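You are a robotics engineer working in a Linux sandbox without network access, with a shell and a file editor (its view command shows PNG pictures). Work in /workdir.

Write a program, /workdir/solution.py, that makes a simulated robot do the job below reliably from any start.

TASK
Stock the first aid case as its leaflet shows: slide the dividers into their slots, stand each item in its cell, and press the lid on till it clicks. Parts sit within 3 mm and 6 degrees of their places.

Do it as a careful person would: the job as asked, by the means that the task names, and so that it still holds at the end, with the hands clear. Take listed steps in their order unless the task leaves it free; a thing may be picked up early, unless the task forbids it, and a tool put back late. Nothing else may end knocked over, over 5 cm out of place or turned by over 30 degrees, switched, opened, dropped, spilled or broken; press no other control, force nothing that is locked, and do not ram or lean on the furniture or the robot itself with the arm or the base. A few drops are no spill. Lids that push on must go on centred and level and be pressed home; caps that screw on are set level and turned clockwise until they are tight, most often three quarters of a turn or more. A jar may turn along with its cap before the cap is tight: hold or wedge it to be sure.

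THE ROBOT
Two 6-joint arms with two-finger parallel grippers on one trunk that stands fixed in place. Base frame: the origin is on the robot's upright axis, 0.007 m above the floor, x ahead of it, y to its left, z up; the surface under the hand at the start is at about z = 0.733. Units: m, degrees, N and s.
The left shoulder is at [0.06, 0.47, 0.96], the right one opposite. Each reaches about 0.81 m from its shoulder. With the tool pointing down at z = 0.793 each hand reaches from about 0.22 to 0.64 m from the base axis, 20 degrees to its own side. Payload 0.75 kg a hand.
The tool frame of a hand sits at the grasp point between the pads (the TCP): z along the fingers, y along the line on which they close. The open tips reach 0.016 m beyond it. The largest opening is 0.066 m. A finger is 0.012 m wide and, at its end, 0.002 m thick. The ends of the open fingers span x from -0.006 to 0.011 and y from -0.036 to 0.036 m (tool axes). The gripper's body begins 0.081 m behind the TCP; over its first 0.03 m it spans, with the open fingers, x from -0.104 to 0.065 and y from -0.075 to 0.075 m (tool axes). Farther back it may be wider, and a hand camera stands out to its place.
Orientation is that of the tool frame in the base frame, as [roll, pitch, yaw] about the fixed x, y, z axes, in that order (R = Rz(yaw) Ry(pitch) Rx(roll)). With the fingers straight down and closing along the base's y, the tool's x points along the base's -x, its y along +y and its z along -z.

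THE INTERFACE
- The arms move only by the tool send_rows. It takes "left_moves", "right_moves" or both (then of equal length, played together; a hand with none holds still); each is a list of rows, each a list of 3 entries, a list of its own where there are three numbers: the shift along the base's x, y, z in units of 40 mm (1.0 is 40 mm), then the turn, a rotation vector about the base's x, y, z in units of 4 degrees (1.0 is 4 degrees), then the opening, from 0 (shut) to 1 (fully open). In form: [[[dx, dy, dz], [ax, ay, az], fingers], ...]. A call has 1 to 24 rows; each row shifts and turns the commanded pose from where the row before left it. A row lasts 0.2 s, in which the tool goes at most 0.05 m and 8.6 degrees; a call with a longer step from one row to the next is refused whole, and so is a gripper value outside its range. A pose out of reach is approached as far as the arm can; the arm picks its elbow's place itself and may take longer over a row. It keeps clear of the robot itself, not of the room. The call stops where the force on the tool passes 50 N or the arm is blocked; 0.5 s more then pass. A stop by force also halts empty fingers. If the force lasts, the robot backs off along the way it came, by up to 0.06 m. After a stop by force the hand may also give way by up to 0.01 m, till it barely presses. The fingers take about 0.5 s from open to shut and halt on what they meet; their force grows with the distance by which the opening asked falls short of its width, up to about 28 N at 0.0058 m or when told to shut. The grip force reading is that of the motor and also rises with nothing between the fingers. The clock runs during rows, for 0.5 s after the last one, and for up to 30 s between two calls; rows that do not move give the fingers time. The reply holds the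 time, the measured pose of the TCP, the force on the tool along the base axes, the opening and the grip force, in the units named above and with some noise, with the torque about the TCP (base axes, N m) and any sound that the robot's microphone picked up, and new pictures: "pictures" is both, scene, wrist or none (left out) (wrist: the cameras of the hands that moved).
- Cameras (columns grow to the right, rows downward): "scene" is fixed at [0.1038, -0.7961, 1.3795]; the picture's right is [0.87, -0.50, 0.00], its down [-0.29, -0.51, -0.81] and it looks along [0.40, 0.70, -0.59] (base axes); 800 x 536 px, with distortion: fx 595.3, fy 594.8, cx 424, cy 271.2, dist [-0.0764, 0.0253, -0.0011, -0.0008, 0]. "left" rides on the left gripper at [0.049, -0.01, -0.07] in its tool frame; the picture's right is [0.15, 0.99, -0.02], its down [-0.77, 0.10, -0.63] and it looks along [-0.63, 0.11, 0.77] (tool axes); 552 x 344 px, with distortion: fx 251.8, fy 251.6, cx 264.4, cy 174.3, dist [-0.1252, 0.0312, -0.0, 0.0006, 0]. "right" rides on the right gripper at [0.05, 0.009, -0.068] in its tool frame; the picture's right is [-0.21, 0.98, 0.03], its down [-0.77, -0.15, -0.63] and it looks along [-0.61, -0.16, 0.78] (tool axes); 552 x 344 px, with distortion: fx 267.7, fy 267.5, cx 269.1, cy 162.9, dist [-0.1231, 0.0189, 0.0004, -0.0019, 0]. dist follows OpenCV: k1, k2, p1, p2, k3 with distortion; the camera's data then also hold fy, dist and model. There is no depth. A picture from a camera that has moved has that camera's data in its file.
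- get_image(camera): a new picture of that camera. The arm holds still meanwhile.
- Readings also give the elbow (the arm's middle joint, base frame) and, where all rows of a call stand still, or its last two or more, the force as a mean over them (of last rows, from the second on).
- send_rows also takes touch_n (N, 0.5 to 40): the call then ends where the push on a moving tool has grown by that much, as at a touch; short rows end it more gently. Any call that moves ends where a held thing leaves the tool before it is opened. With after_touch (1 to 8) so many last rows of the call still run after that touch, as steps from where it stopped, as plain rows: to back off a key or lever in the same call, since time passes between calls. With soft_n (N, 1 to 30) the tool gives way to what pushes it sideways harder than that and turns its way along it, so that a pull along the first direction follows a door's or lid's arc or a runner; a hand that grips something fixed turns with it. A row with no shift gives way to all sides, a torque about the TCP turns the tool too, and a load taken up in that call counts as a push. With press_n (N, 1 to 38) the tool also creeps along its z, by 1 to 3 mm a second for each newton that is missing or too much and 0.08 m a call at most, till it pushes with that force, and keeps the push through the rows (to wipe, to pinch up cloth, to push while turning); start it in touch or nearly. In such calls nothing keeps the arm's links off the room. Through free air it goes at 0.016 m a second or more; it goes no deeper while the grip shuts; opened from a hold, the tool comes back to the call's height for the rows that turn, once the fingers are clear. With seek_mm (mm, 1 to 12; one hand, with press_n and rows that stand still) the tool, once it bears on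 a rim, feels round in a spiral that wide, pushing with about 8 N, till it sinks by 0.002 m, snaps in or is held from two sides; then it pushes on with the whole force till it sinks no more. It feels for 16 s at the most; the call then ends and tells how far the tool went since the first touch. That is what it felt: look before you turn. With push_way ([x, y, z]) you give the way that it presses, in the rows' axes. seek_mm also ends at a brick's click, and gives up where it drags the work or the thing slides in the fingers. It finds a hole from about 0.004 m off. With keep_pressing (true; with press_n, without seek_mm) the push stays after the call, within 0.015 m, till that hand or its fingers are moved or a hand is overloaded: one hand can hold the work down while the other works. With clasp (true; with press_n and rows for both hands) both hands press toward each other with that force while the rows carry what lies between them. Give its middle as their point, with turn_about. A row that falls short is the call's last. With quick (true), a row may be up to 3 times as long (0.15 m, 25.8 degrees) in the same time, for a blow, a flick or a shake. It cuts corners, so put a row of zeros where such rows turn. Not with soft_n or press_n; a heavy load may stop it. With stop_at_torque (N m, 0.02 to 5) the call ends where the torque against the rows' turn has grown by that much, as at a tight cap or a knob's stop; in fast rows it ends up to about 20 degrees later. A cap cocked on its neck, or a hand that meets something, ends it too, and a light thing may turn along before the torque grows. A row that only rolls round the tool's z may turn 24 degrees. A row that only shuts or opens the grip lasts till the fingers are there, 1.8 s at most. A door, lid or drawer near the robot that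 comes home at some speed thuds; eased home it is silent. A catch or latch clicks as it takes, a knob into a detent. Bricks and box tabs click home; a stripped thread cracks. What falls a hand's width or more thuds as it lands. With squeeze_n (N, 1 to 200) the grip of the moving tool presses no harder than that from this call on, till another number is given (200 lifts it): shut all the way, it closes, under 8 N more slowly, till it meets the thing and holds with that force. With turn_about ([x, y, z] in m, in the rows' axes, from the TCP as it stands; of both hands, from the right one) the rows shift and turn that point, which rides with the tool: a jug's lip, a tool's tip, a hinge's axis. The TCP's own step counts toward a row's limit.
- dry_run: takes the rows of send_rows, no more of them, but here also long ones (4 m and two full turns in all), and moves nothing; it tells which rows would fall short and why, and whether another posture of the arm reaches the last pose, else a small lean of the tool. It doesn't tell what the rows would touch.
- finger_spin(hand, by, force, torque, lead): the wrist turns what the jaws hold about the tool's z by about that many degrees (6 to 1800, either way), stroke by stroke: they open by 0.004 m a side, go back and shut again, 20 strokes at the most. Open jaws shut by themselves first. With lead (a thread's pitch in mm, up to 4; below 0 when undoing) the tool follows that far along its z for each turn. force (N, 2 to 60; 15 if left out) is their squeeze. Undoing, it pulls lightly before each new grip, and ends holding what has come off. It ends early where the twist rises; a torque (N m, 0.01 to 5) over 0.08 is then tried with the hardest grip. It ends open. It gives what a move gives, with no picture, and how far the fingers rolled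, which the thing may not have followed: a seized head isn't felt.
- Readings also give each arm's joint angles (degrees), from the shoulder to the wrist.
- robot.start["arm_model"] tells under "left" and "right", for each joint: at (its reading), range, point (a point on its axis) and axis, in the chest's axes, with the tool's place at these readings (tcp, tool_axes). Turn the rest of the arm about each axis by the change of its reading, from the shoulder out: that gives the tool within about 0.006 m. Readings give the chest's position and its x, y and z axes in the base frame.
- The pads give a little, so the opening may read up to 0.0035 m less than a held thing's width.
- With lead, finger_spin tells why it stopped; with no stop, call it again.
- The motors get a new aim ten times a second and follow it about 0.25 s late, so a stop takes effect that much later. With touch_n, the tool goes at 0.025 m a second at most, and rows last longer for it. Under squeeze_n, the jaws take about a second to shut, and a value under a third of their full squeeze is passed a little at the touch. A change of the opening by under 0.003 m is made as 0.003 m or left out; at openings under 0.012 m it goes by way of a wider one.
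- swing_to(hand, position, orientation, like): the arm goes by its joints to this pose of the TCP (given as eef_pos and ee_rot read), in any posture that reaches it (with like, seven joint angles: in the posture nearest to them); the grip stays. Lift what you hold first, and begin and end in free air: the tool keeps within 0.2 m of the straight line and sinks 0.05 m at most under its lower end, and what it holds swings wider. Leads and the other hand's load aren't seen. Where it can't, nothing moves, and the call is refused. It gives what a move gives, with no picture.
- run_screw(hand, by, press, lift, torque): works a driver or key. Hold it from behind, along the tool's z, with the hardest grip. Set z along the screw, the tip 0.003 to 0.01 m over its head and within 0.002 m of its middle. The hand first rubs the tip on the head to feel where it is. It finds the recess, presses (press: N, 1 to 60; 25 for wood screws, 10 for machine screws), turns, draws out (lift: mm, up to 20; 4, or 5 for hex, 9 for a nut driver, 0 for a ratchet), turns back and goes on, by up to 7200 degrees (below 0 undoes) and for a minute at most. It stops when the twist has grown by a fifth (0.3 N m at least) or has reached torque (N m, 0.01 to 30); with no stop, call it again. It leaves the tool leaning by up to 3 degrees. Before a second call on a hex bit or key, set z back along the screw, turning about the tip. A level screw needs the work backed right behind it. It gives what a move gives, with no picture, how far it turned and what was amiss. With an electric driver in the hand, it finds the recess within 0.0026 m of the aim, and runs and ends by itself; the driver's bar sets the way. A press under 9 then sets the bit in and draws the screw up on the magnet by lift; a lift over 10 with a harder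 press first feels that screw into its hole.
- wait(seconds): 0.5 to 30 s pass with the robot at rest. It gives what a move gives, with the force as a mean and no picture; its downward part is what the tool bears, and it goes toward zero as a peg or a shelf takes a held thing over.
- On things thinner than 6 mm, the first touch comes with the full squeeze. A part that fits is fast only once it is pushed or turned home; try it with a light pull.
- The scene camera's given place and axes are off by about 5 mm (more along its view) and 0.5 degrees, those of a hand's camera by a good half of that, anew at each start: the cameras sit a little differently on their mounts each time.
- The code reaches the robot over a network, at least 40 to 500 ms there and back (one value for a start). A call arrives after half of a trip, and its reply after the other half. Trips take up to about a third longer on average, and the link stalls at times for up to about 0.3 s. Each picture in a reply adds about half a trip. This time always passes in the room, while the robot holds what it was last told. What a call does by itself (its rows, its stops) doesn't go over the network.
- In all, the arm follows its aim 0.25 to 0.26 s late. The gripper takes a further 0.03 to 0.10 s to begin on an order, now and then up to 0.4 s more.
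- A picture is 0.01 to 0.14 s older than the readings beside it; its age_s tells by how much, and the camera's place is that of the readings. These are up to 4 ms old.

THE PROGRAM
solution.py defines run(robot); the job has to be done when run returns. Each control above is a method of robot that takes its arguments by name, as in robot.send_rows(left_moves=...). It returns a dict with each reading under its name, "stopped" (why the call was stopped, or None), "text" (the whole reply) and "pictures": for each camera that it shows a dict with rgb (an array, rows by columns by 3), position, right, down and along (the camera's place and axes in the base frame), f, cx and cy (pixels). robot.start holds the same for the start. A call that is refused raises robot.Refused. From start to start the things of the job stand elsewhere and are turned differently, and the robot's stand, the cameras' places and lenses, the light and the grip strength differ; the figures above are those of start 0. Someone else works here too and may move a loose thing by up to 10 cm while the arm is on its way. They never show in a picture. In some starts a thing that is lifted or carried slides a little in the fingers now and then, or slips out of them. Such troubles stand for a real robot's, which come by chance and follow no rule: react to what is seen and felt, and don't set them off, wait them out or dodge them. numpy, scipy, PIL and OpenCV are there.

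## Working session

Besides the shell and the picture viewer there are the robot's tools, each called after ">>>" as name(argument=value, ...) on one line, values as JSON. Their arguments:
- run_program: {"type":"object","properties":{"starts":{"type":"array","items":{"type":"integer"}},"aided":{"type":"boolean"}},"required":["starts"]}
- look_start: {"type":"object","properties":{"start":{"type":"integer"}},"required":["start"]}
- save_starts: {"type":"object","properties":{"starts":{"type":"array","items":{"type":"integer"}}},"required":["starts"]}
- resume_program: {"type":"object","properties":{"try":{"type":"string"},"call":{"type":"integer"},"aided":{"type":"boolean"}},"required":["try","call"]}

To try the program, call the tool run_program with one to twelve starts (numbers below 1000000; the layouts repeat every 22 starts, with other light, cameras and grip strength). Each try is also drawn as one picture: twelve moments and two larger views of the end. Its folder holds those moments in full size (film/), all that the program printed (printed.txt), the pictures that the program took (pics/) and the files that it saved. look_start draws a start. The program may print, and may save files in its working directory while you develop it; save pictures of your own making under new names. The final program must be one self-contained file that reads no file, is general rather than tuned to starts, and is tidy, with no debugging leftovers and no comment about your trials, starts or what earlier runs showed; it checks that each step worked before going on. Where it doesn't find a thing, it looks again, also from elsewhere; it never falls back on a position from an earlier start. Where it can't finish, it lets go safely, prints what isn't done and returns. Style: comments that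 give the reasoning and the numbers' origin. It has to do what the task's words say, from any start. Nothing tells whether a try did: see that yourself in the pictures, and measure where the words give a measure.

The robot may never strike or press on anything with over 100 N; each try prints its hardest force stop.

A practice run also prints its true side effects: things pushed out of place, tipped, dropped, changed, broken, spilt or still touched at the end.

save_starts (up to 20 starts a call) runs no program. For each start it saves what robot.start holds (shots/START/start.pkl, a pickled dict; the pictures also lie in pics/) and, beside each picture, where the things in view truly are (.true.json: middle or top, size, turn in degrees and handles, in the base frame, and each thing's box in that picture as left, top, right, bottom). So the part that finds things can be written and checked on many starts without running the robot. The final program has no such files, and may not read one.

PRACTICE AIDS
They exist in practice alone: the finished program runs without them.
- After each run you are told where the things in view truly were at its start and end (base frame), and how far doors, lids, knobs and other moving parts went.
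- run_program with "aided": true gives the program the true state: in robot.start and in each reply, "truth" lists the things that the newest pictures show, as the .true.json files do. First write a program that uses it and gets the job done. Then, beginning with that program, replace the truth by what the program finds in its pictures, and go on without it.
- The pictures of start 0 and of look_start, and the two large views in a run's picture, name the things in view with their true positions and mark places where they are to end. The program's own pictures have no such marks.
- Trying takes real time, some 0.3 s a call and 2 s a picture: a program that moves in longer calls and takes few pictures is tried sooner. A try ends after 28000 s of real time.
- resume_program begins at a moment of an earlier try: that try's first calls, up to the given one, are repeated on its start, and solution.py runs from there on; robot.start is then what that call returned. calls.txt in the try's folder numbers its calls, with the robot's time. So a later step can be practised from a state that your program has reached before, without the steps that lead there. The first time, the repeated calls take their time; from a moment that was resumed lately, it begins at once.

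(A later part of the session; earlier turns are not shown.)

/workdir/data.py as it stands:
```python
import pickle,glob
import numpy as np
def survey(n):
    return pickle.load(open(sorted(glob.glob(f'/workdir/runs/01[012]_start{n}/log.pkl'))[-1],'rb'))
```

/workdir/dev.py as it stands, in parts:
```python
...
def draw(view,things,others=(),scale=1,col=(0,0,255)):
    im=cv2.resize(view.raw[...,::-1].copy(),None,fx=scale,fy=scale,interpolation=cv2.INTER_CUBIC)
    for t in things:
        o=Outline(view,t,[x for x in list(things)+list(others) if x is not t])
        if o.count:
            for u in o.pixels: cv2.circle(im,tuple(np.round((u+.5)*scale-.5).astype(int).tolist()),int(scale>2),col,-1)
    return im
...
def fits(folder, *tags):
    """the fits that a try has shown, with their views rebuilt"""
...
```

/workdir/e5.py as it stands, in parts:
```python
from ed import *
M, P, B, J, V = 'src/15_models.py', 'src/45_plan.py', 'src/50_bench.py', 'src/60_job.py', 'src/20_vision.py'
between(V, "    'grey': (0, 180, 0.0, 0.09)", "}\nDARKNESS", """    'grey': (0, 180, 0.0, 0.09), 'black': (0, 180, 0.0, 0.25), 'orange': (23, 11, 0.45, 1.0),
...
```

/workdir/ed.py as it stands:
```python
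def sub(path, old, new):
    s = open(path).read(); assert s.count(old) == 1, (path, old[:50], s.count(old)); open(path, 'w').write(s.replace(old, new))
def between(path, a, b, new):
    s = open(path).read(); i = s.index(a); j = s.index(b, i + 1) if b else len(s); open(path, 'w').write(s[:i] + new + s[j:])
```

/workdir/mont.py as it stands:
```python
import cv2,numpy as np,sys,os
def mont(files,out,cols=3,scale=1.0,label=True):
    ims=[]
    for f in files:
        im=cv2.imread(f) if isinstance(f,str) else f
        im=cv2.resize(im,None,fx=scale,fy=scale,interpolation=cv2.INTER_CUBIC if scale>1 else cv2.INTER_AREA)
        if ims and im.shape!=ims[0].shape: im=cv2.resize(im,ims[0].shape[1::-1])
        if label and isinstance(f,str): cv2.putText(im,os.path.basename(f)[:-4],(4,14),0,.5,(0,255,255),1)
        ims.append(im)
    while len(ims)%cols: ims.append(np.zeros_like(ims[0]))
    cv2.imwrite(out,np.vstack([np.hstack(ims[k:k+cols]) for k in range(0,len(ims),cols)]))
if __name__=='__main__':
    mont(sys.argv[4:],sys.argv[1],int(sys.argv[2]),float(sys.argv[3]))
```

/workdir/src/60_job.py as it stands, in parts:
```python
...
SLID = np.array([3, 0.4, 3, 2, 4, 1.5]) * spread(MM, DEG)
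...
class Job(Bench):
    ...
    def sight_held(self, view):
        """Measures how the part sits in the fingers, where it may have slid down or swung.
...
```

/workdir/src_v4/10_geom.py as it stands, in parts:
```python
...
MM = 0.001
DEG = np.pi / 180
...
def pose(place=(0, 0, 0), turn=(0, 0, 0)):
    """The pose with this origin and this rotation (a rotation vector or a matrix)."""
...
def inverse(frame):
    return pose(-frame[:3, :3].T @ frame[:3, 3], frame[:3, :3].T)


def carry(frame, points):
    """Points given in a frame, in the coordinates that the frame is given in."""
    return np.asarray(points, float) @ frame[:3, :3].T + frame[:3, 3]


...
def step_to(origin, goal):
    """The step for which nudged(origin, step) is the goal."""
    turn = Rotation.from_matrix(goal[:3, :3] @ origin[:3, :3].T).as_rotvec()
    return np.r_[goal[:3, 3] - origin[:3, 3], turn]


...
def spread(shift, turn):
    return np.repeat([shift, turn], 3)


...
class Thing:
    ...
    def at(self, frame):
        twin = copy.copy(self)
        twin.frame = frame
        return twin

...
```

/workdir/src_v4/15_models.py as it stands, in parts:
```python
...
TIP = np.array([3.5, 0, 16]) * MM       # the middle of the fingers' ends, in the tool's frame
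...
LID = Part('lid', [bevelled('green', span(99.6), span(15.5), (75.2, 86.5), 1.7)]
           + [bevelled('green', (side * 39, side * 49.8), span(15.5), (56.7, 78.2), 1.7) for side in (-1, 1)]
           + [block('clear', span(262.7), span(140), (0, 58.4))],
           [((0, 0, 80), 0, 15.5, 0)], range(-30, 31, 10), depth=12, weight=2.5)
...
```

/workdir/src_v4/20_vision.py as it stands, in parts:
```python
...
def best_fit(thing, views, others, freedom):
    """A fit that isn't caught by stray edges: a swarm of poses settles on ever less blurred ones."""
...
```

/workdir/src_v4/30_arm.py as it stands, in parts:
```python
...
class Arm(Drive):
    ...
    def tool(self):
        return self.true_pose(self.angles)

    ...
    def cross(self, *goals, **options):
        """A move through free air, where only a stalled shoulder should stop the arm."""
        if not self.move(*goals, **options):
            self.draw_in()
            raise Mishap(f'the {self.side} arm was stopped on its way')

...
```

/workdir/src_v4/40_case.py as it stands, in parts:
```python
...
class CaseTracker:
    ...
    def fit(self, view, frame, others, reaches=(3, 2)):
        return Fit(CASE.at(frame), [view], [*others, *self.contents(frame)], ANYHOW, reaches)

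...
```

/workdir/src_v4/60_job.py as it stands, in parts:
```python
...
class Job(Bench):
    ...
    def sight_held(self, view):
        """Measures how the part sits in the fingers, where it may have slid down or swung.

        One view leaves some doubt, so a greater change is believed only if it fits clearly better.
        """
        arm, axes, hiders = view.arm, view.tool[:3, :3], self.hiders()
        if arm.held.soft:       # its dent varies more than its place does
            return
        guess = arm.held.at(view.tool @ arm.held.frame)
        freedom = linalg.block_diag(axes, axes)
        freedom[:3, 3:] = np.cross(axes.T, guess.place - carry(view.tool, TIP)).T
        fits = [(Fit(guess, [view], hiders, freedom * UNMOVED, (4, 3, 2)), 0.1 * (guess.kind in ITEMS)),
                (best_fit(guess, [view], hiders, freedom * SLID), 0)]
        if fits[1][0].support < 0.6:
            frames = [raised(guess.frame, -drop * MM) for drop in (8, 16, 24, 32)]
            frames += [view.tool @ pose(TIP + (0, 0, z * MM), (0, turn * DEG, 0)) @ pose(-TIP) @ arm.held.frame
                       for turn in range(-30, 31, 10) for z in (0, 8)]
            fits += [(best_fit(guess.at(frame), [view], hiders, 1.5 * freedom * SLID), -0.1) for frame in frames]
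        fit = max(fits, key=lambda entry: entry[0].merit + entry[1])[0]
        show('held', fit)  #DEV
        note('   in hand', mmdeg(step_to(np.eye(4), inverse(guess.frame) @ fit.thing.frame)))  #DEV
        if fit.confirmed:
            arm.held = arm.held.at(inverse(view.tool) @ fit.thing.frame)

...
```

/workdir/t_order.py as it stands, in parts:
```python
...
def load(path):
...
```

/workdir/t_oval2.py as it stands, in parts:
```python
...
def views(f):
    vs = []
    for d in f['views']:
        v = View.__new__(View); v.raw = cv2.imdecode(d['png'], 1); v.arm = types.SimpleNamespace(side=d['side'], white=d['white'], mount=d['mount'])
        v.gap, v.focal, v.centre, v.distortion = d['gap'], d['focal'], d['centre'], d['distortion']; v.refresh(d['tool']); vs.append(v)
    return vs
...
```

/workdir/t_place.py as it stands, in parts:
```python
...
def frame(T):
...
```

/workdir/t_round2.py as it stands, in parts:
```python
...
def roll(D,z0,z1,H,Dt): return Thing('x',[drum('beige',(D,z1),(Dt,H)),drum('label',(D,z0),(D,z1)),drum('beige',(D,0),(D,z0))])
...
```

```bash
cd /workdir && cat > t_roll2.py <<'E'
from dev import *
import types
np.set_printoptions(precision=1)
last={}
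def show(tag,fit): last['fit']=fit
def note(*a): pass
def mmdeg(s): return s/spread(MM,DEG)
import dev; dev.show,dev.note,dev.mmdeg=show,note,mmdeg
for fo in sorted(f.split('/')[1] for a in sys.argv[1:] for f in glob.glob(f'runs/{a}*/fits.pkl')):
  prev=None
  for f in fits(fo,'held'):
    if f.name!='lid': continue
    first=prev is None or f.call-prev>25; prev=f.call
    if not first: continue
    v=f.views[0]; g=f.thing.at(f.guess); v.arm.held=LID.at(inverse(v.tool)@f.guess)
    t=time.time(); Job.sight_held(types.SimpleNamespace(hiders=lambda: f.others),v); b=last['fit']
    H=pose((0,0,.08)); ax=(inverse(g.frame)@v.tool)[:3,2]
    print(fo[:3],fo[9:],f.call,'side %.0f'%(np.arcsin((inverse(g.frame)@v.tool)[2,1])/DEG),'lean %.0f'%(np.arcsin(ax[0])/DEG),'gap %.1f'%(v.gap/MM),'was s%.2f r%.1f'%(f.support,step_to(np.eye(4),inverse(g.frame)@f.thing.frame)[3]/DEG),'now m%.2f s%.2f'%(b.merit,b.support),mmdeg(step_to(np.eye(4),inverse(g.frame@H)@b.thing.frame@H)),'%.1fs'%(time.time()-t),flush=True)
E
(timeout 550 python3 t_roll2.py 05 > /tmp/a.txt 2>&1 &  timeout 550 python3 t_roll2.py 04 > /tmp/b.txt 2>&1; wait); cat /tmp/b.txt /tmp/a.txt | tail -70
```

```text
045 100 458 side 0 lean -40 gap 15.6 was s0.76 r-0.5 now m0.68 s0.87 [ 0.  -0.   0.  -0.7 -0.2 -0.2] 0.2s
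045 111 502 side 30 lean 10 gap 18.0 was s0.71 r-0.4 now m0.49 s0.80 [ 0.1  0.1 -0.7 -0.3 -0.3  0.1] 0.3s
045 90 463 side 30 lean 5 gap 17.6 was s0.57 r1.7 now m0.44 s0.63 [ 0.4  0.9 -0.2 20.5 -0.3  0.5] 0.2s
045 91 478 side -0 lean 20 gap 15.5 was s0.75 r-1.8 now m0.62 s0.88 [ 2.1  0.  -8.7 -0.4 -0.6 -0.6] 0.2s
045 92 473 side 0 lean 35 gap 15.7 was s0.64 r-1.3 now m0.42 s0.68 [-4.   0.1  0.7 -0.9 -0.4  0. ] 0.3s
045 93 441 side 10 lean -30 gap 15.4 was s0.75 r2.2 now m0.69 s0.90 [-0.6  0.4 -0.1  2.   0.4  0.4] 0.2s
046 132 420 side -10 lean 0 gap 15.5 was s0.75 r0.2 now m0.62 s0.84 [ 0.1 -0.6 -0.3  0.1 -0.3  0.3] 0.3s
046 138 440 side -10 lean -15 gap 16.1 was s0.73 r1.2 now m0.63 s0.82 [-0.1 -0.4  0.2 -1.1  0.2 -0.8] 0.2s
046 142 427 side 0 lean 25 gap 15.6 was s0.71 r-2.1 now m0.55 s0.71 [ 0.3  0.2 -4.5 -0.8 -0.4 -0.2] 0.2s
046 144 434 side -0 lean -45 gap 15.4 was s0.78 r0.9 now m0.72 s0.87 [ 0.6  0.1 -2.5 -0.5  0.1  0.1] 0.2s
046 145 436 side -0 lean -50 gap 15.4 was s0.76 r-0.0 now m0.76 s0.91 [-0.2  0.  -0.7 -0.2  0.2 -0.2] 0.2s
046 148 475 side 10 lean -20 gap 16.1 was s0.82 r-1.5 now m0.72 s0.85 [ 0.7  0.3 -0.1  0.2 -0.1  0.3] 0.2s
046 153 459 side -0 lean -45 gap 15.6 was s0.71 r0.2 now m0.69 s0.87 [ 0.1  0.  -0.2  0.  -0.   0. ] 0.2s
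047 150 657 side -20 lean 15 gap 16.1 was s0.78 r-1.0 now m0.59 s0.78 [-0.1  0.2  1.  -1.  -0.1  0. ] 0.2s
047 160 424 side -10 lean -15 gap 16.1 was s0.88 r0.1 now m0.58 s0.88 [ 0.2 -0.5 -0.   0.1  0.1 -0.1] 0.3s
047 161 485 side -0 lean -30 gap 15.6 was s0.85 r-0.2 now m0.71 s0.85 [-0.7  0.1  0.3 -0.2 -1.4 -0. ] 0.2s
047 162 568 side -0 lean -35 gap 15.5 was s0.82 r-0.0 now m0.65 s0.82 [ 0.  -0.  -0.1 -0.  -0.3  0.2] 0.2s
047 163 430 side -10 lean -15 gap 15.3 was s0.76 r0.2 now m0.48 s0.76 [-0.4 -0.5  1.   0.2 -0.3  0.1] 0.3s
047 164 436 side -0 lean 25 gap 15.5 was s0.65 r-0.2 now m0.40 s0.65 [-1.3  0.2  1.  -1.2 -0.  -0.2] 0.3s
047 165 474 side 0 lean 25 gap 15.6 was s0.83 r-1.2 now m0.57 s0.82 [-0.2 -0.2  0.  -0.3 -0.5  0.1] 0.2s
047 166 492 side 0 lean -40 gap 15.2 was s0.89 r0.1 now m0.69 s0.89 [-0.1 -0.1 -0.3  0.1 -0.   0.1] 0.1s
048 167 475 side 0 lean -50 gap 15.7 was s0.87 r-0.2 now m0.64 s0.87 [ 0.1 -0.  -0.1 -0.2  0.5 -0. ] 0.2s
048 168 549 side -10 lean -15 gap 15.9 was s0.86 r0.4 now m0.61 s0.85 [-0.1 -0.5  0.4  0.4 -0.1 -0.4] 0.3s
048 169 455 side -20 lean -10 gap 17.3 was s0.82 r-0.2 now m0.61 s0.83 [-0.1 -0.1  0.4 -0.2 -0.   0.1] 0.2s
048 170 469 side -20 lean -10 gap 14.8 was s0.71 r-2.0 now m0.57 s0.80 [-0.5  0.5  1.9 -4.5 -0.3  0.2] 0.2s
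048 171 501 side -10 lean -15 gap 14.6 was s0.80 r0.5 now m0.65 s0.80 [-0.6 -0.   1.6  0.5  0.1  0.1] 0.2s
048 172 448 side -20 lean 15 gap 17.0 was s0.88 r-0.2 now m0.64 s0.88 [-0.7 -0.2  0.5 -0.2 -0.2  0.2] 0.2s
048 173 463 side 10 lean -5 gap 15.6 was s0.87 r-0.0 now m0.67 s0.87 [ 0.3  0.4 -0.2 -0.  -0.2  0.1] 0.2s
048 174 528 side -0 lean 30 gap 15.5 was s0.66 r-0.7 now m0.44 s0.68 [-2.4  0.1  2.  -0.8  0.1 -0.5] 0.3s
049 175 551 side 0 lean -45 gap 15.4 was s0.86 r-0.3 now m0.64 s0.86 [ 0.1  0.   0.1 -0.3  0.1  0. ] 0.1s
049 177 500 side -30 lean -5 gap 17.3 was s0.85 r0.1 now m0.57 s0.85 [ 1.1  0.7  0.4  0.1  0.8 -1.4] 0.3s
049 178 513 side -30 lean -5 gap 16.9 was s0.83 r-0.3 now m0.67 s0.83 [-0.8  0.6  0.4 -0.3 -0.5 -0. ] 0.2s
049 181 514 side -20 lean -15 gap 16.3 was s0.74 r0.3 now m0.61 s0.74 [-0.6  0.6  1.6  0.4  0.3  0. ] 0.3s
049 188 476 side -0 lean -45 gap 15.2 was s0.87 r0.0 now m0.65 s0.87 [-0.5  0.  -0.3  0.   0.1  0.2] 0.2s
049 189 460 side -0 lean -50 gap 15.4 was s0.86 r-0.0 now m0.67 s0.86 [ 0.  -0.1  0.3 -0.   0.4 -0.2] 0.2s
051 179 624 side 0 lean 20 gap 15.2 was s0.82 r-0.0 now m0.59 s0.82 [-0.7 -0.2 -0.3 -0.1 -0.3  0.1] 0.2s
051 180 623 side -10 lean 20 gap 15.7 was s0.80 r-0.1 now m0.56 s0.80 [-0.4 -0.7  0.3 -0.1 -0.2  0.2] 0.2s
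051 207 619 side -10 lean -20 gap 16.0 was s0.71 r-1.5 now m0.55 s0.73 [ 0.1 -0.4  0.  -2.  -0.3 -0.2] 0.2s
051 209 609 side -0 lean 20 gap 15.5 was s0.76 r-0.1 now m0.52 s0.79 [ 1.4 -0.1  0.1 -0.1 -0.2 -0.1] 0.3s
053 187 459 side 0 lean 25 gap 15.7 was s0.77 r0.2 now m0.50 s0.77 [-0.  -0.2 -0.3  0.2 -0.3 -0. ] 0.2s
053 190 449 side -10 lean -15 gap 15.9 was s0.87 r-0.3 now m0.66 s0.87 [-0.4 -0.4 -0.1 -0.3 -0.4  0. ] 0.2s
053 191 489 side -20 lean 15 gap 17.3 was s0.81 r-0.4 now m0.55 s0.81 [ 0.2 -0.3  0.3 -0.4 -0.   0.1] 0.2s
053 192 444 side -20 lean -15 gap 17.3 was s0.82 r-0.2 now m0.58 s0.82 [-0.1 -0.3  0.3 -0.2 -0.2  0.1] 0.2s
053 193 500 side 0 lean -25 gap 15.2 was s0.88 r0.1 now m0.63 s0.88 [ 0.3 -0.1 -0.4  0.1 -0.4  0.2] 0.1s
053 194 470 side 20 lean -15 gap 16.5 was s0.82 r1.2 now m0.54 s0.82 [ 1.   0.4 -0.2  1.2 -0.  -0.1] 0.2s
053 195 447 side 0 lean 25 gap 15.5 was s0.81 r-0.3 now m0.59 s0.82 [-0.5 -0.3 -0.  -0.3 -0.2  0.1] 0.2s
053 196 454 side 0 lean 35 gap 15.4 was s0.57 r-0.4 now m0.41 s0.58 [-1.6  0.2  0.6 -1.  -0.  -0.2] 1.7s
054 176 435 side -10 lean -0 gap 14.8 was s0.84 r-0.3 now m0.66 s0.84 [-0.5 -0.3  0.  -0.3 -0.7 -0. ] 0.3s
054 176 534 side -10 lean 0 gap 15.9 was s0.86 r-0.3 now m0.67 s0.86 [-0.8 -0.5  0.2 -0.3 -0.3  0.1] 0.3s
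054 176 595 side 10 lean -5 gap 15.9 was s0.85 r1.1 now m0.67 s0.85 [ 0.1  0.5 -1.1  1.1 -0.4  0.1] 0.3s
054 197 466 side -0 lean -45 gap 15.4 was s0.89 r0.1 now m0.68 s0.89 [-0.2 -0.  -0.1  0.1 -0.   0. ] 0.2s
054 198 544 side -0 lean 15 gap 15.6 was s0.82 r-0.2 now m0.56 s0.82 [ 0.4 -0.  -0.7 -0.2 -0.1 -0.1] 0.2s
054 199 486 side -30 lean -0 gap 16.8 was s0.77 r-0.1 now m0.51 s0.77 [-0.1  0.6  0.5 -0.1 -0.4  0.1] 0.2s
055 176 473 side -10 lean 0 gap 15.9 was s0.84 r-0.1 now m0.64 s0.84 [ 0.  -0.6 -0.1 -0.1 -0.2  0.1] 0.3s
056 160 455 side -10 lean -15 gap 16.1 was s0.76 r0.1 now m0.47 s0.76 [ 0.2 -0.5  0.1  0.1  0.3 -0.2] 0.2s
056 300 487 side -10 lean -15 gap 15.8 was s0.87 r-0.4 now m0.52 s0.87 [-0.4 -0.4  0.1 -0.4 -0.  -0.4] 0.2s
056 301 449 side 20 lean -15 gap 15.5 was s0.58 r2.8 now m0.65 s0.87 [-0.2 -0.2  1.9 11.8 -0.1  1.3] 0.3s
056 301 539 side -20 lean 15 gap 14.4 was s0.47 r-3.0 now m0.52 s0.80 [ -1.7   0.6   2.6 -10.9  -0.5  -1.4] 0.3s
056 302 456 side -20 lean -10 gap 14.4 was s0.55 r-0.1 now m0.42 s0.53 [ -0.2  -0.7   0.3 -14.1  -2.2   0.6] 0.3s
056 302 515 side 10 lean -35 gap 15.4 was s0.66 r0.6 now m0.73 s0.87 [ 0.5  0.4 -0.5  5.8  5.3  1.4] 0.2s
056 303 484 side 0 lean 25 gap 15.2 was s0.84 r-0.0 now m0.58 s0.84 [ 0.5 -0.1 -0.2 -0.  -0.2 -0.1] 0.1s
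056 304 507 side -20 lean 15 gap 17.3 was s0.79 r-1.0 now m0.54 s0.79 [-0.2 -0.   0.3 -1.  -0.1  0.2] 0.2s
```

```bash
cd /workdir && awk '$1>=458' runs/045_start90/log.txt | cut -c1-150 | head -50; cat > t_roll3.py <<'E'
from dev import *
np.set_printoptions(precision=1)
ims=[]
for fo,call in (('045_start90',463),('056_start302',456),('049_start177',500),('056_start301',449)):
  for f in fits(fo,'held'):
    if f.call!=call: continue
    v=f.views[0]; g=f.thing.at(f.guess); axes=v.tool[:3,:3]
    fr=linalg.block_diag(axes,axes); fr[:3,3:]=np.cross(axes.T,g.place-carry(v.tool,TIP)).T
    H=pose((0,0,.08)); out=[]; s=np.arcsin((inverse(g.frame)@v.tool)[2,1])
    for share in np.linspace(0,1,8):
        b=best_fit(g.at(g.frame@H@pose(turn=(share*s,0,0))@inverse(H)),[v],f.others,fr*SLID); out.append(b)
    print(fo,' '.join('%.0f:%.2f/%.2f'%(step_to(np.eye(4),inverse(g.frame)@b.thing.frame)[3]/DEG,b.merit,b.support) for b in out))
    ims+= [draw(v,[out[0].thing],f.others,1.4),draw(v,[max(out,key=lambda b:b.merit).thing],f.others,1.4)]
cv2.imwrite('/tmp/roll.png',np.vstack([np.hstack(ims[:2]),np.hstack(ims[2:4])]))
E
python3 t_roll3.py
```

```text
458    draw in [ 28.9  60.4  34.  -10.1  57.7 107.1] [24.9 13.4 -3.7] 0.588
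459    draw in [ 28.8  53.3  40.9 -10.1  57.8 107. ] [22.  12.6 -3.8] 0.568
460    draw in [ 28.8  46.1  47.9 -10.   57.9 106.9] [19.8  9.6 -2.5] 0.543
461    draw in [ 28.7  38.9  54.9  -9.8  58.  106.8] [17.   9.3 -2.4] 0.515
462    draw in [ 28.7  31.6  61.9  -9.6  58.2 106.7] [15.2  9.3 -0.5] 0.483
463    fit held (330.2 45.5 850.7 y10.4 t2.3) s0.57 c0.99 n134
463    in hand [ 2.5  2.9 -1.2  1.7 -1.5  0.2]
463    fit case (444.2 41.8 750.5 y10.2 t0.4) s0.62 c1.00 n210
463    surprise 1.9
464    fit held (444.4 39.4 839.2 y10.2 t1.0) s0.60 c0.98 n127
464    in hand [-2.6  0.9  1.   1.   0.9  0.2]
464    fit near (444.8 42.8 750.1 y10.4 t0.2) s0.74 c1.00 n131
464    truth bandage strip box [-11.5 -36.6  39. ] tilt 0 yaw 0 mine [ -0.6  -4.  160.7] tilt 0.9 yaw -0.1
466       feel [ 0.4 -2.5 -1.5 -0.4  0.   0.1]
467       feel [-0.5 -1.2  0.   0.1 -0.2  0.2]
468       feel [-1.3 -1.9 -3.9 -0.5  0.3 -0.1]
469       settle [-0.6 -1.3 -5.7 -0.4 -0.1  0.6]
470       settle [-0.8 -2.2 -4.6 -0.5  0.1  0.2]
471       settle [-1.  -1.8 -5.7 -0.4 -0.   0.4]
472       settle [-0.4 -2.  -5.2 -0.5  0.1  0.2]
472    lid [ 1.4 -0.2  5.9 -3.5  1.7  0.2] [17.2 18.  -2.7]
473       feel [-0.6 -0.9  0.2 -0.2 -0.3  0.3]
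473    lid [-2.3 -3.  10.2 -3.3  1.3  0.3] [21.  24.  -4.5]
474       feel [-0.1 -0.2  2.   0.  -0.2  0.1]
474    lid [-1.3 -1.7  1.  -0.  -0.2  0.1] [19.6 19.6 -5. ]
475       feel [-0.9 -1.2  4.6  0.1 -0.2  0.1]
475    lid [-0.8 -0.9  0.6  0.1 -0.2  0.1] [-15.4 -15.7  -0.3]
476    press 12 [ 6.1  8.  13.8] [448.3  39.2 861.1]
477    press 22 [-0.9  0.3 18.6] [448.3  39.3 860.8]
478 TEXT heard: snap
478    press 29 [12.7 13.3 27.1] [448.4  39.9 859.7]
479    weight 1.94
483 TEXT taken
483 FINAL gau[1.8,-0.4] ela[0.9,2.7]
045_start90 1:0.38/0.67 5:0.43/0.68 9:0.44/0.56 13:0.42/0.54 16:0.42/0.55 20:0.46/0.67 25:0.40/0.55 31:0.37/0.51
056_start302 -0:0.36/0.55 -5:0.35/0.59 -5:0.40/0.60 -8:0.40/0.60 -11:0.46/0.66 -13:0.44/0.58 -17:0.45/0.61 -19:0.46/0.60
049_start177 0:0.57/0.85 -4:0.48/0.65 -9:0.45/0.58 -12:0.47/0.65 -18:0.43/0.55 -22:0.43/0.54 -26:0.44/0.60 -31:0.41/0.55
056_start301 3:0.51/0.58 3:0.55/0.59 6:0.56/0.62 8:0.60/0.71 12:0.66/0.87 12:0.66/0.87 15:0.60/0.76 19:0.50/0.58
```

View /tmp/roll.png

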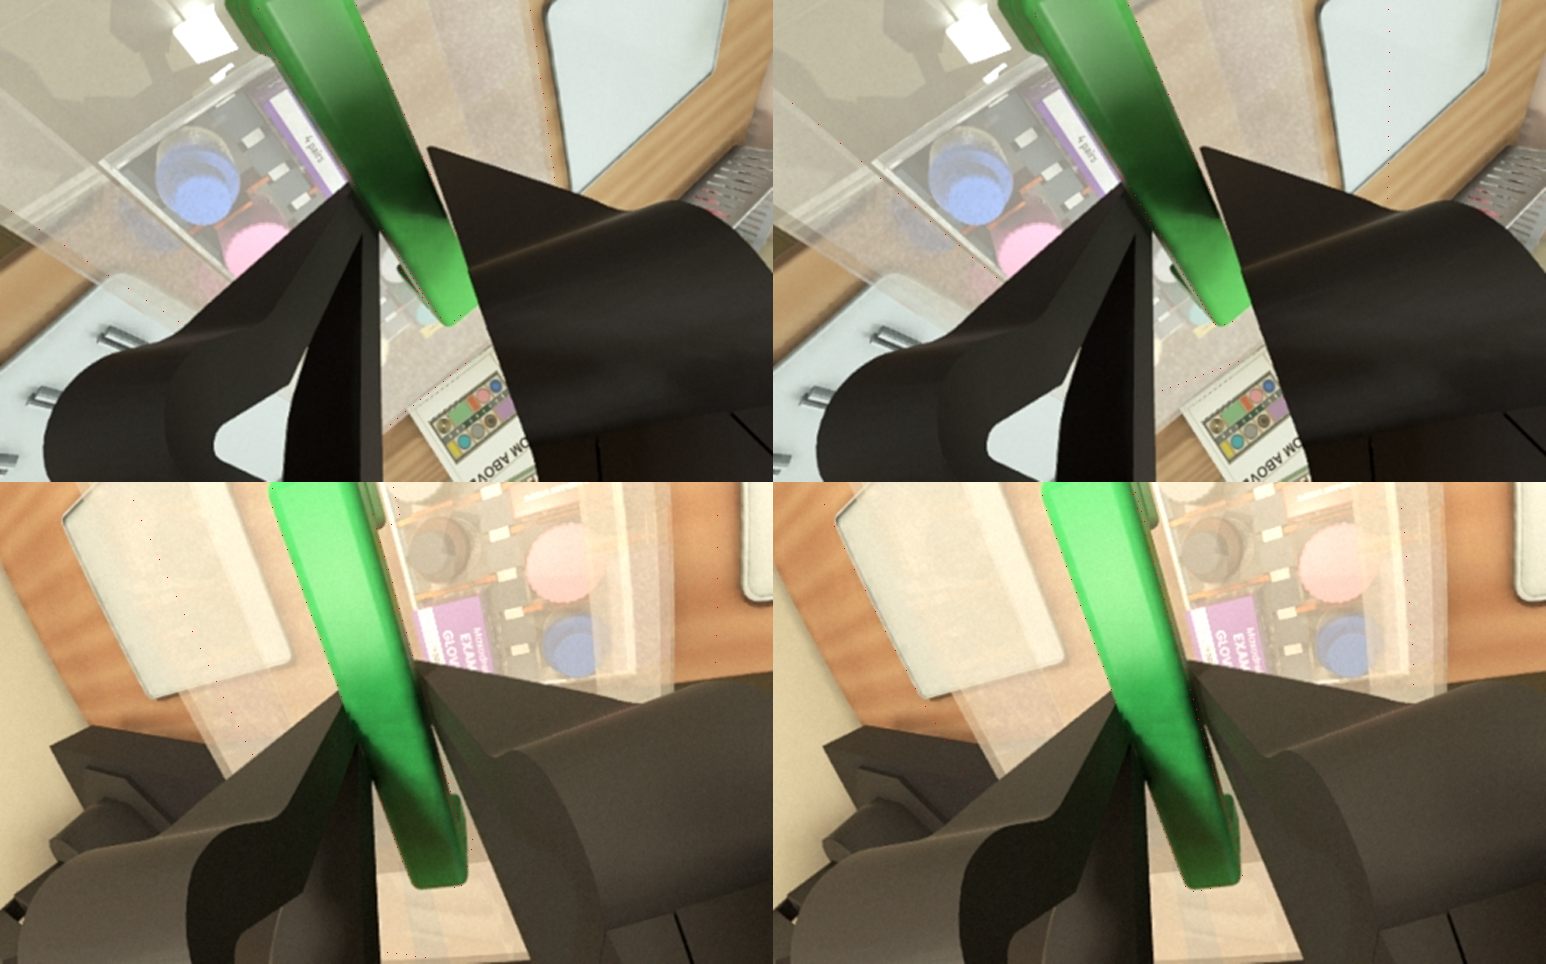

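```bash
cd /workdir && cat > t_gap.py <<'E'
import sys,glob,re,pickle,numpy as np
info={}
for l in open('/tmp/a.txt').readlines()+open('/tmp/b.txt').readlines():
    w=l.replace('[',' ').replace(']',' ').split(); info[(w[0],w[1],int(w[2]))]=(float(w[4]),float(w[6]),float(w[-4]))
rows=[]
for (run,st,call),(side,lean,roll) in info.items():
    if abs(side)<5: continue
    fo=f'runs/{run}_start{st}'
    s0,R=pickle.load(open(fo+'/replies.pkl','rb'))
    L=[l.split() for l in open(fo+'/log.txt')]
    off=0
    if s0['t']>.5: off=int([l for l in L if 'restored' in l][0][0])
    take=[l for l in L if len(l)>3 and l[1]=='take' and l[2]=='lid' and int(l[0])<call][-1]; h=take[3]
    g=[l for l in L if len(l)>2 and l[1]=='gap' and int(take[0])<int(l[0])<call][0]
    rows.append((abs(side),run,st,lean,roll,[round(R[c-1-off][2][h+'_finger_gap']*1000,1) for c in range(int(g[0])-1,call+4)],g[3]))
for r in sorted(rows): print(*r)
E
python3 t_gap.py
```

```text
10.0 045 93 -30.0 2.0 [15.5, 15.5, 15.4, 15.4, 15.4, 15.0, 15.0] 27.3
10.0 046 132 0.0 0.1 [15.5, 15.5, 15.5, 15.5, 15.5, 15.5, 15.5] 21.4
10.0 046 138 -15.0 -1.1 [16.1, 16.1, 16.1, 16.1, 15.6, 15.6, 15.6] 32.8
10.0 046 148 -20.0 0.2 [16.1, 16.1, 16.1, 16.1, 16.1, 16.1, 15.9, 15.9, 15.9] 32.9
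10.0 047 160 -15.0 0.1 [16.1, 16.1, 16.1, 16.1, 16.1, 16.1, 16.1] 33.3
10.0 047 163 -15.0 0.2 [15.3, 15.3, 15.4, 15.4, 15.3, 15.3, 15.3, 15.3] 33.0
10.0 048 168 -15.0 0.4 [16.0, 16.0, 16.0, 15.9, 15.9, 15.9, 15.9] 32.8
10.0 048 171 -15.0 0.5 [14.6, 14.6, 14.6, 14.6, 14.6, 14.6, 14.6] 21.1
10.0 048 173 -5.0 -0.0 [15.6, 15.6, 15.6, 15.6, 15.6, 15.6, 15.6, 15.6] 33.4
10.0 051 180 20.0 -0.1 [15.7, 15.7, 15.7, 15.7, 15.7, 15.7, 15.7] 32.8
10.0 051 207 -20.0 -2.0 [16.0, 16.0, 16.0, 16.0, 16.0, 16.0, 16.0, 16.0] 33.2
10.0 053 190 -15.0 -0.3 [16.3, 16.3, 16.3, 15.9, 15.9, 15.9, 15.9] 33.1
10.0 054 176 -5.0 1.1 [15.9, 15.9, 15.9, 15.9, 15.9, 15.9, 15.9] 32.7
10.0 054 176 -0.0 -0.3 [14.8, 14.8, 14.8, 14.8, 14.8, 14.8, 14.8] 33.1
10.0 054 176 0.0 -0.3 [15.9, 15.9, 15.9, 15.9, 15.9, 15.9, 15.9] 32.5
10.0 055 176 0.0 -0.1 [15.9, 15.9, 15.9, 15.9, 15.9, 15.9, 15.9] 33.0
10.0 056 160 -15.0 0.1 [16.1, 16.1, 16.1, 16.1, 16.1, 16.1, 16.1] 32.6
10.0 056 300 -15.0 -0.4 [15.9, 15.9, 15.9, 15.8, 15.8, 15.8, 15.8] 31.2
10.0 056 302 -35.0 5.8 [15.6, 15.6, 15.6, 15.6, 15.6, 15.6, 15.6, 15.4, 15.4, 15.4, 15.4, 15.4] 33.1
20.0 047 150 15.0 -1.0 [16.1, 16.1, 16.1, 16.1, 16.1, 16.1, 16.1, 16.1, 16.1] 32.9
20.0 048 169 -10.0 -0.2 [17.4, 17.4, 17.4, 17.3, 17.3, 17.3, 17.3, 17.3, 17.3, 17.3] 25.9
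20.0 048 170 -10.0 -4.5 [15.5, 15.5, 15.5, 15.5, 15.5, 14.8, 14.8, 14.8, 14.8] 26.2
20.0 048 172 15.0 -0.2 [17.0, 17.0, 17.0, 17.0, 17.0, 17.0, 17.0, 17.0, 17.0] 32.7
20.0 049 181 -15.0 0.4 [16.3, 16.3, 16.3, 16.3, 16.3, 16.3, 16.3] 32.8
20.0 053 191 15.0 -0.4 [17.3, 17.3, 17.3, 17.3, 17.3, 17.3, 17.3, 17.3, 17.3] 33.3
20.0 053 192 -15.0 -0.2 [17.3, 17.3, 17.3, 17.3, 17.3, 17.3, 17.0, 17.0, 17.0] 32.9
20.0 053 194 -15.0 1.2 [16.5, 16.5, 16.5, 16.5, 16.5, 16.5, 16.5, 16.5, 16.5] 27.8
20.0 056 301 -15.0 11.8 [17.0, 17.0, 15.5, 15.5, 15.5, 15.5, 15.5, 15.5, 14.4] 24.1
20.0 056 301 15.0 -10.9 [15.9, 15.9, 14.4, 14.4, 14.4, 14.4, 14.4, 14.4, 14.4] 23.7
20.0 056 302 -10.0 -14.1 [15.8, 15.8, 14.4, 14.4, 14.4, 14.4, 14.4, 14.4, 14.9] 33.1
20.0 056 304 15.0 -1.0 [17.3, 17.3, 17.3, 17.3, 17.3, 17.3, 17.0, 17.0, 17.0] 33.3
30.0 045 111 10.0 -0.3 [18.0, 18.0, 18.0, 18.0, 18.0, 18.0, 18.0, 18.0, 18.0, 18.0, 18.0] 32.2
30.0 045 90 5.0 20.5 [17.6, 17.6, 17.6, 17.6, 17.6, 17.6, 17.6, 17.6, 17.6, 17.3, 17.3, 17.3] 24.7
30.0 049 177 -5.0 0.1 [17.3, 17.3, 17.3, 17.3, 17.3, 17.3, 17.3, 17.3, 17.3, 17.3, 17.3] 22.6
30.0 049 178 -5.0 -0.3 [17.0, 17.0, 17.0, 16.9, 16.9, 16.9, 16.9, 16.9, 16.9, 16.9, 16.9, 16.9] 32.9
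30.0 054 199 -0.0 -0.1 [16.8, 16.8, 16.8, 16.8, 16.8, 16.8, 16.8, 16.8, 16.8, 16.8, 16.8] 29.9
```

```bash
cd /workdir && cp src_v4/60_job.py src/60_job.py && python3 - <<'E'
from ed import sub
sub('src/60_job.py', """        if fits[1][0].support < 0.6:
""", """        if guess.kind is LID:       # gripped askew, its handle may roll, by up to 10 degrees for each mm of gap lost
            bar, steps = pose((0, 0, 80 * MM)), round(5 * (arm.clamp - arm.gap) / MM)
            rolls = [bar @ pose(turn=(2 * step * DEG, 0, 0)) @ inverse(bar) for step in range(-steps, steps + 1)]
            fits += [(best_fit(guess.at(guess.frame @ roll), [view], hiders, freedom * SLID), -0.03) for roll in rolls]
        if max(fit.support for fit, _ in fits[1:]) < 0.6:
""")
sub('t_roll2.py', "    t=time.time();", """    L=[l.split() for l in open(f'runs/{fo}/log.txt')]; v.arm.gap=v.gap; v.arm.clamp=float([l for l in L if len(l)>2 and l[1]=='gap' and int(l[0])<f.call][-1][2])*MM
    if v.arm.clamp-v.gap<.09*MM: continue
    t=time.time();""")
sub('t_roll2.py', "    if not first: continue\n", "")
E
timeout 550 python3 t_roll2.py 04 05 2>&1 | tail -40
```

```text
045 111 512 side 30 lean 10 gap 17.7 was s0.66 r-1.3 now m0.49 s0.78 [-2.1 -0.5  0.7 -1.5  0.7 -0.9] 0.3s
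045 111 513 side 32 lean 11 gap 17.7 was s0.67 r-1.1 now m0.46 s0.77 [-2.2 -0.1 -0.1 -0.7 -0.1 -0.2] 0.4s
045 90 464 side 28 lean 4 gap 17.3 was s0.60 r1.0 now m0.42 s0.66 [ 0.6 -0.7  0.8  1.2  1.2  0.1] 0.3s
045 93 441 side 10 lean -30 gap 15.4 was s0.75 r2.2 now m0.65 s0.90 [-0.6  0.4 -0.2  2.   0.5  0.4] 0.1s
045 93 442 side 8 lean -29 gap 15.4 was s0.74 r0.1 now m0.69 s0.86 [ 0.2  0.2 -0.1 -0.1  0.  -0. ] 0.1s
046 138 441 side -11 lean -16 gap 15.6 was s0.61 r-0.6 now m0.64 s0.84 [ 0.2  0.4 -0.2 -7.7  1.2 -0.2] 0.4s
046 148 476 side 12 lean -20 gap 15.9 was s0.83 r-0.2 now m0.68 s0.83 [ 1.8  0.1 -2.1  1.1 -0.   0. ] 0.2s
048 168 549 side -10 lean -15 gap 15.9 was s0.86 r0.4 now m0.61 s0.85 [-0.1 -0.5  0.4  0.4 -0.1 -0.4] 0.1s
048 168 550 side -10 lean -15 gap 15.9 was s0.84 r-0.1 now m0.62 s0.84 [-0.1 -0.  -0.  -0.1 -0.  -0. ] 0.1s
048 169 455 side -20 lean -10 gap 17.3 was s0.82 r-0.2 now m0.61 s0.83 [-0.1 -0.1  0.4 -0.2 -0.   0.1] 0.1s
048 169 456 side -20 lean -10 gap 17.3 was s0.87 r0.1 now m0.63 s0.87 [-0.  -0.  -0.   0.1 -0.  -0. ] 0.1s
048 170 469 side -20 lean -10 gap 14.8 was s0.71 r-2.0 now m0.57 s0.80 [-0.4  0.5  1.9 -4.5 -0.3  0.2] 0.3s
048 170 470 side -18 lean -11 gap 14.8 was s0.72 r0.2 now m0.58 s0.78 [-0.2  0.1  0.2 -2.4  0.3 -0.1] 0.3s
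049 178 513 side -30 lean -5 gap 16.9 was s0.83 r-0.3 now m0.67 s0.83 [-0.8  0.6  0.4 -0.3 -0.5 -0. ] 0.2s
049 178 514 side -30 lean -5 gap 16.9 was s0.80 r-0.1 now m0.64 s0.80 [-0.   0.   0.  -0.1  0.  -0. ] 0.2s
053 190 449 side -10 lean -15 gap 15.9 was s0.87 r-0.3 now m0.66 s0.87 [-0.4 -0.4 -0.1 -0.3 -0.4  0. ] 0.4s
053 190 450 side -10 lean -15 gap 15.9 was s0.87 r-0.0 now m0.64 s0.87 [-0.1 -0.  -0.  -0.  -0.  -0. ] 0.3s
053 192 445 side -20 lean -15 gap 17.0 was s0.75 r-0.8 now m0.58 s0.75 [ 0.1 -0.  -0.1 -0.8  0.1 -0.2] 0.2s
056 300 487 side -10 lean -15 gap 15.8 was s0.87 r-0.4 now m0.52 s0.87 [-0.4 -0.4  0.1 -0.4 -0.  -0.4] 0.1s
056 300 488 side -10 lean -15 gap 15.8 was s0.88 r-0.2 now m0.53 s0.88 [-0.1 -0.1 -0.3 -0.2 -0.1  0. ] 0.1s
056 301 449 side 20 lean -15 gap 15.5 was s0.58 r2.8 now m0.67 s0.87 [-0.2 -0.2  1.9 11.8 -0.1  1.3] 1.1s
056 301 450 side 17 lean -14 gap 15.5 was s0.63 r0.2 now m0.68 s0.85 [-0.1  0.6 -0.   8.9 -0.6 -0. ] 0.9s
056 301 539 side -20 lean 15 gap 14.4 was s0.47 r-3.0 now m0.54 s0.79 [ -1.7   0.6   2.6 -10.9  -0.5  -1.4] 0.9s
056 301 540 side -17 lean 13 gap 14.4 was s0.47 r-1.1 now m0.56 s0.81 [ 0.6 -1.2 -1.7 -7.9  1.2 -0.9] 0.7s
056 301 558 side -16 lean 13 gap 15.2 was s0.61 r0.2 now m0.53 s0.74 [ 0.5 -0.6  0.3  3.4  1.1 -0. ] 0.5s
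056 301 559 side -16 lean 16 gap 15.2 was s0.59 r-0.1 now m0.56 s0.75 [-0.1 -0.2 -0.1  3.3 -1.   0.9] 0.4s
056 302 456 side -20 lean -10 gap 14.4 was s0.55 r-0.1 now m0.45 s0.62 [ -0.   -0.9  -0.2 -11.2  -2.9   1. ] 0.9s
056 302 457 side -20 lean -10 gap 14.4 was s0.58 r-0.9 now m0.59 s0.80 [  0.2   0.3   0.7 -10.5   0.5  -0.3] 0.8s
056 302 515 side 10 lean -35 gap 15.4 was s0.66 r0.6 now m0.62 s0.67 [ 0.4 -0.  -0.1 -1.4  4.8  1.7] 0.2s
056 302 516 side 9 lean -29 gap 15.4 was s0.64 r0.5 now m0.62 s0.64 [ 0.   0.  -0.1  0.5  0.2  0. ] 0.1s
056 304 508 side -19 lean 15 gap 17.0 was s0.79 r0.0 now m0.54 s0.79 [ 0.  -0.1 -0.   0.  -0.  -0. ] 0.2s
```

```bash
cd /workdir && cp src_v4/60_job.py src/60_job.py && python3 - <<'E'
from ed import sub
sub('src/60_job.py', """        if fits[1][0].support < 0.6:
""", """        if guess.kind is LID and arm.gap < arm.clamp:       # gripped askew, its handle may have rolled
            bar = pose((0, 0, 80 * MM))
            rolls = [bar @ pose(turn=(roll * DEG, 0, 0)) @ inverse(bar) for roll in range(-12, 13, 2)]
            fits += [(best_fit(guess.at(guess.frame @ roll), [view], hiders, freedom * SLID), -0.03) for roll in rolls]
        if max(fit.support for fit, _ in fits[1:]) < 0.6:
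""")
E
timeout 550 python3 t_roll2.py 04 05 2>&1 | tail -40
```

```text
045 111 512 side 30 lean 10 gap 17.7 was s0.66 r-1.3 now m0.49 s0.78 [-2.1 -0.5  0.7 -1.5  0.7 -0.9] 0.9s
045 111 513 side 32 lean 11 gap 17.7 was s0.67 r-1.1 now m0.46 s0.77 [-2.2 -0.1 -0.1 -0.7 -0.1 -0.2] 0.9s
045 90 464 side 28 lean 4 gap 17.3 was s0.60 r1.0 now m0.45 s0.54 [-1.  -0.8  2.   6.7  1.   0. ] 0.7s
045 93 441 side 10 lean -30 gap 15.4 was s0.75 r2.2 now m0.69 s0.90 [-0.6  0.4 -0.1  2.   0.4  0.4] 0.7s
045 93 442 side 8 lean -29 gap 15.4 was s0.74 r0.1 now m0.69 s0.86 [ 0.2  0.2 -0.1 -0.1  0.  -0. ] 0.7s
046 138 441 side -11 lean -16 gap 15.6 was s0.61 r-0.6 now m0.64 s0.84 [ 0.2  0.4 -0.2 -7.7  1.2 -0.2] 0.7s
046 148 476 side 12 lean -20 gap 15.9 was s0.83 r-0.2 now m0.68 s0.83 [ 1.8  0.1 -2.1  1.1 -0.   0. ] 0.7s
048 168 549 side -10 lean -15 gap 15.9 was s0.86 r0.4 now m0.61 s0.85 [-0.1 -0.5  0.4  0.4 -0.1 -0.4] 0.9s
048 168 550 side -10 lean -15 gap 15.9 was s0.84 r-0.1 now m0.62 s0.84 [-0.1 -0.  -0.  -0.1 -0.  -0. ] 0.6s
048 169 455 side -20 lean -10 gap 17.3 was s0.82 r-0.2 now m0.61 s0.83 [-0.1 -0.1  0.4 -0.2 -0.   0.1] 0.6s
048 169 456 side -20 lean -10 gap 17.3 was s0.87 r0.1 now m0.63 s0.87 [-0.  -0.  -0.   0.1 -0.  -0. ] 0.6s
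048 170 469 side -20 lean -10 gap 14.8 was s0.71 r-2.0 now m0.57 s0.80 [-0.4  0.5  1.9 -4.5 -0.3  0.2] 0.6s
048 170 470 side -18 lean -11 gap 14.8 was s0.72 r0.2 now m0.58 s0.78 [-0.2  0.1  0.2 -2.4  0.3 -0.1] 0.6s
049 178 513 side -30 lean -5 gap 16.9 was s0.83 r-0.3 now m0.67 s0.83 [-0.8  0.6  0.4 -0.3 -0.5 -0. ] 0.7s
049 178 514 side -30 lean -5 gap 16.9 was s0.80 r-0.1 now m0.64 s0.80 [-0.   0.   0.  -0.1  0.  -0. ] 0.6s
053 190 449 side -10 lean -15 gap 15.9 was s0.87 r-0.3 now m0.66 s0.87 [-0.4 -0.4 -0.1 -0.3 -0.4  0. ] 0.9s
053 190 450 side -10 lean -15 gap 15.9 was s0.87 r-0.0 now m0.64 s0.87 [-0.1 -0.  -0.  -0.  -0.  -0. ] 0.7s
053 192 445 side -20 lean -15 gap 17.0 was s0.75 r-0.8 now m0.58 s0.75 [ 0.1 -0.  -0.1 -0.8  0.1 -0.2] 0.6s
056 300 487 side -10 lean -15 gap 15.8 was s0.87 r-0.4 now m0.52 s0.87 [-0.4 -0.4  0.1 -0.4 -0.  -0.4] 0.8s
056 300 488 side -10 lean -15 gap 15.8 was s0.88 r-0.2 now m0.53 s0.88 [-0.1 -0.1 -0.3 -0.2 -0.1  0. ] 0.8s
056 301 449 side 20 lean -15 gap 15.5 was s0.58 r2.8 now m0.67 s0.87 [-0.2 -0.2  1.9 11.8 -0.1  1.3] 0.8s
056 301 450 side 17 lean -14 gap 15.5 was s0.63 r0.2 now m0.68 s0.85 [-0.1  0.6 -0.   8.9 -0.6 -0. ] 0.7s
056 301 539 side -20 lean 15 gap 14.4 was s0.47 r-3.0 now m0.54 s0.79 [ -1.7   0.6   2.6 -10.9  -0.5  -1.4] 0.7s
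056 301 540 side -17 lean 13 gap 14.4 was s0.47 r-1.1 now m0.56 s0.81 [ 0.6 -1.2 -1.7 -7.9  1.2 -0.9] 0.6s
056 301 558 side -16 lean 13 gap 15.2 was s0.61 r0.2 now m0.53 s0.74 [ 0.5 -0.6  0.3  3.4  1.1 -0. ] 0.7s
056 301 559 side -16 lean 16 gap 15.2 was s0.59 r-0.1 now m0.56 s0.75 [-0.1 -0.2 -0.1  3.3 -1.   0.9] 0.6s
056 302 456 side -20 lean -10 gap 14.4 was s0.55 r-0.1 now m0.45 s0.62 [ -0.   -0.9  -0.2 -11.2  -2.9   1. ] 0.9s
056 302 457 side -20 lean -10 gap 14.4 was s0.58 r-0.9 now m0.59 s0.80 [  0.2   0.3   0.7 -10.5   0.5  -0.3] 0.8s
056 302 515 side 10 lean -35 gap 15.4 was s0.66 r0.6 now m0.74 s0.87 [ 0.5  0.4 -0.5  5.8  5.3  1.4] 0.7s
056 302 516 side 9 lean -29 gap 15.4 was s0.64 r0.5 now m0.72 s0.86 [-0.2  0.4 -0.5  5.3 -0.1  0. ] 0.7s
056 304 508 side -19 lean 15 gap 17.0 was s0.79 r0.0 now m0.54 s0.79 [ 0.  -0.1 -0.   0.  -0.  -0. ] 0.6s
```

```bash
cd /workdir && python3 - <<'E'
from ed import sub
sub('src/60_job.py', """            rolls = [bar @ pose(turn=(roll * DEG, 0, 0)) @ inverse(bar) for roll in range(-12, 13, 2)]
            fits += [(best_fit(guess.at(guess.frame @ roll), [view], hiders, freedom * SLID), -0.03) for roll in rolls]
""", """            for roll in np.arange(-12, 13, 2) * DEG:
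                frame = guess.frame @ bar @ pose(turn=(roll, 0, 0)) @ inverse(bar)
                fit = best_fit(guess.at(frame), [view], hiders, freedom * SLID)
                fits.append((fit, fit.support - fits[1][0].support - 0.06))
""")
E
timeout 550 python3 t_roll2.py 045 046 048_start170 056 2>&1 | tail -40; grep -n "CHECKPOINT 1 " runs/056_start301/log.txt; printf '056_start301 434\n056_start302 441\n' > resume.txt; ls runs/056_start301/state4*; ./build.sh dev
```

```text
045 111 512 side 30 lean 10 gap 17.7 was s0.66 r-1.3 now m0.49 s0.78 [-2.1 -0.5  0.7 -1.5  0.7 -0.9] 0.9s
045 111 513 side 32 lean 11 gap 17.7 was s0.67 r-1.1 now m0.46 s0.77 [-2.2 -0.1 -0.1 -0.7 -0.1 -0.2] 0.9s
045 90 464 side 28 lean 4 gap 17.3 was s0.60 r1.0 now m0.45 s0.73 [ 0.5 -0.1 -0.7 -0.9  1.2  0.2] 0.7s
045 93 441 side 10 lean -30 gap 15.4 was s0.75 r2.2 now m0.65 s0.90 [-0.6  0.4 -0.2  2.   0.5  0.4] 0.7s
045 93 442 side 8 lean -29 gap 15.4 was s0.74 r0.1 now m0.69 s0.86 [ 0.2  0.2 -0.1 -0.1  0.  -0. ] 0.7s
046 138 441 side -11 lean -16 gap 15.6 was s0.61 r-0.6 now m0.64 s0.84 [ 0.2  0.4 -0.2 -7.7  1.2 -0.2] 0.9s
046 148 476 side 12 lean -20 gap 15.9 was s0.83 r-0.2 now m0.68 s0.83 [ 1.8  0.1 -2.1  1.1 -0.   0. ] 0.8s
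048 170 469 side -20 lean -10 gap 14.8 was s0.71 r-2.0 now m0.57 s0.80 [-0.4  0.5  1.9 -4.5 -0.3  0.2] 0.6s
048 170 470 side -18 lean -11 gap 14.8 was s0.72 r0.2 now m0.58 s0.78 [-0.2  0.1  0.2 -2.4  0.3 -0.1] 0.6s
056 300 487 side -10 lean -15 gap 15.8 was s0.87 r-0.4 now m0.52 s0.87 [-0.4 -0.4  0.1 -0.4 -0.  -0.4] 0.8s
056 300 488 side -10 lean -15 gap 15.8 was s0.88 r-0.2 now m0.53 s0.88 [-0.1 -0.1 -0.3 -0.2 -0.1  0. ] 0.8s
056 301 449 side 20 lean -15 gap 15.5 was s0.58 r2.8 now m0.67 s0.87 [-0.2 -0.2  1.9 11.8 -0.1  1.3] 0.9s
056 301 450 side 17 lean -14 gap 15.5 was s0.63 r0.2 now m0.68 s0.85 [-0.1  0.6 -0.   8.9 -0.6 -0. ] 0.7s
056 301 539 side -20 lean 15 gap 14.4 was s0.47 r-3.0 now m0.54 s0.79 [ -1.7   0.6   2.6 -10.9  -0.5  -1.4] 0.7s
056 301 540 side -17 lean 13 gap 14.4 was s0.47 r-1.1 now m0.56 s0.81 [ 0.6 -1.2 -1.7 -7.9  1.2 -0.9] 0.6s
056 301 558 side -16 lean 13 gap 15.2 was s0.61 r0.2 now m0.53 s0.74 [ 0.5 -0.6  0.3  3.4  1.1 -0. ] 0.7s
056 301 559 side -16 lean 16 gap 15.2 was s0.59 r-0.1 now m0.56 s0.75 [-0.1 -0.2 -0.1  3.3 -1.   0.9] 0.6s
056 302 456 side -20 lean -10 gap 14.4 was s0.55 r-0.1 now m0.44 s0.68 [ 0.1  0.3  1.6 -7.9 -0.  -0.5] 0.8s
056 302 457 side -20 lean -10 gap 14.4 was s0.58 r-0.9 now m0.59 s0.80 [  0.2   0.3   0.7 -10.5   0.5  -0.3] 0.7s
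056 302 515 side 10 lean -35 gap 15.4 was s0.66 r0.6 now m0.74 s0.87 [ 0.5  0.4 -0.5  5.8  5.3  1.4] 0.6s
056 302 516 side 9 lean -29 gap 15.4 was s0.64 r0.5 now m0.72 s0.86 [-0.2  0.4 -0.5  5.3 -0.1  0. ] 0.7s
056 304 508 side -19 lean 15 gap 17.0 was s0.79 r0.0 now m0.54 s0.79 [ 0.  -0.1 -0.   0.  -0.  -0. ] 0.7s
724:435 CHECKPOINT 1 cpu 113
990:525 CHECKPOINT 1 cpu 130
runs/056_start301/state415.pkl
runs/056_start301/state435.pkl
runs/056_start301/state466.pkl
runs/056_start301/state487.pkl
2293 solution.py
```

```bash
cd /workdir && printf '056_start301 435\n056_start302 441\n' > resume.txt
```

```text
(no output)
```

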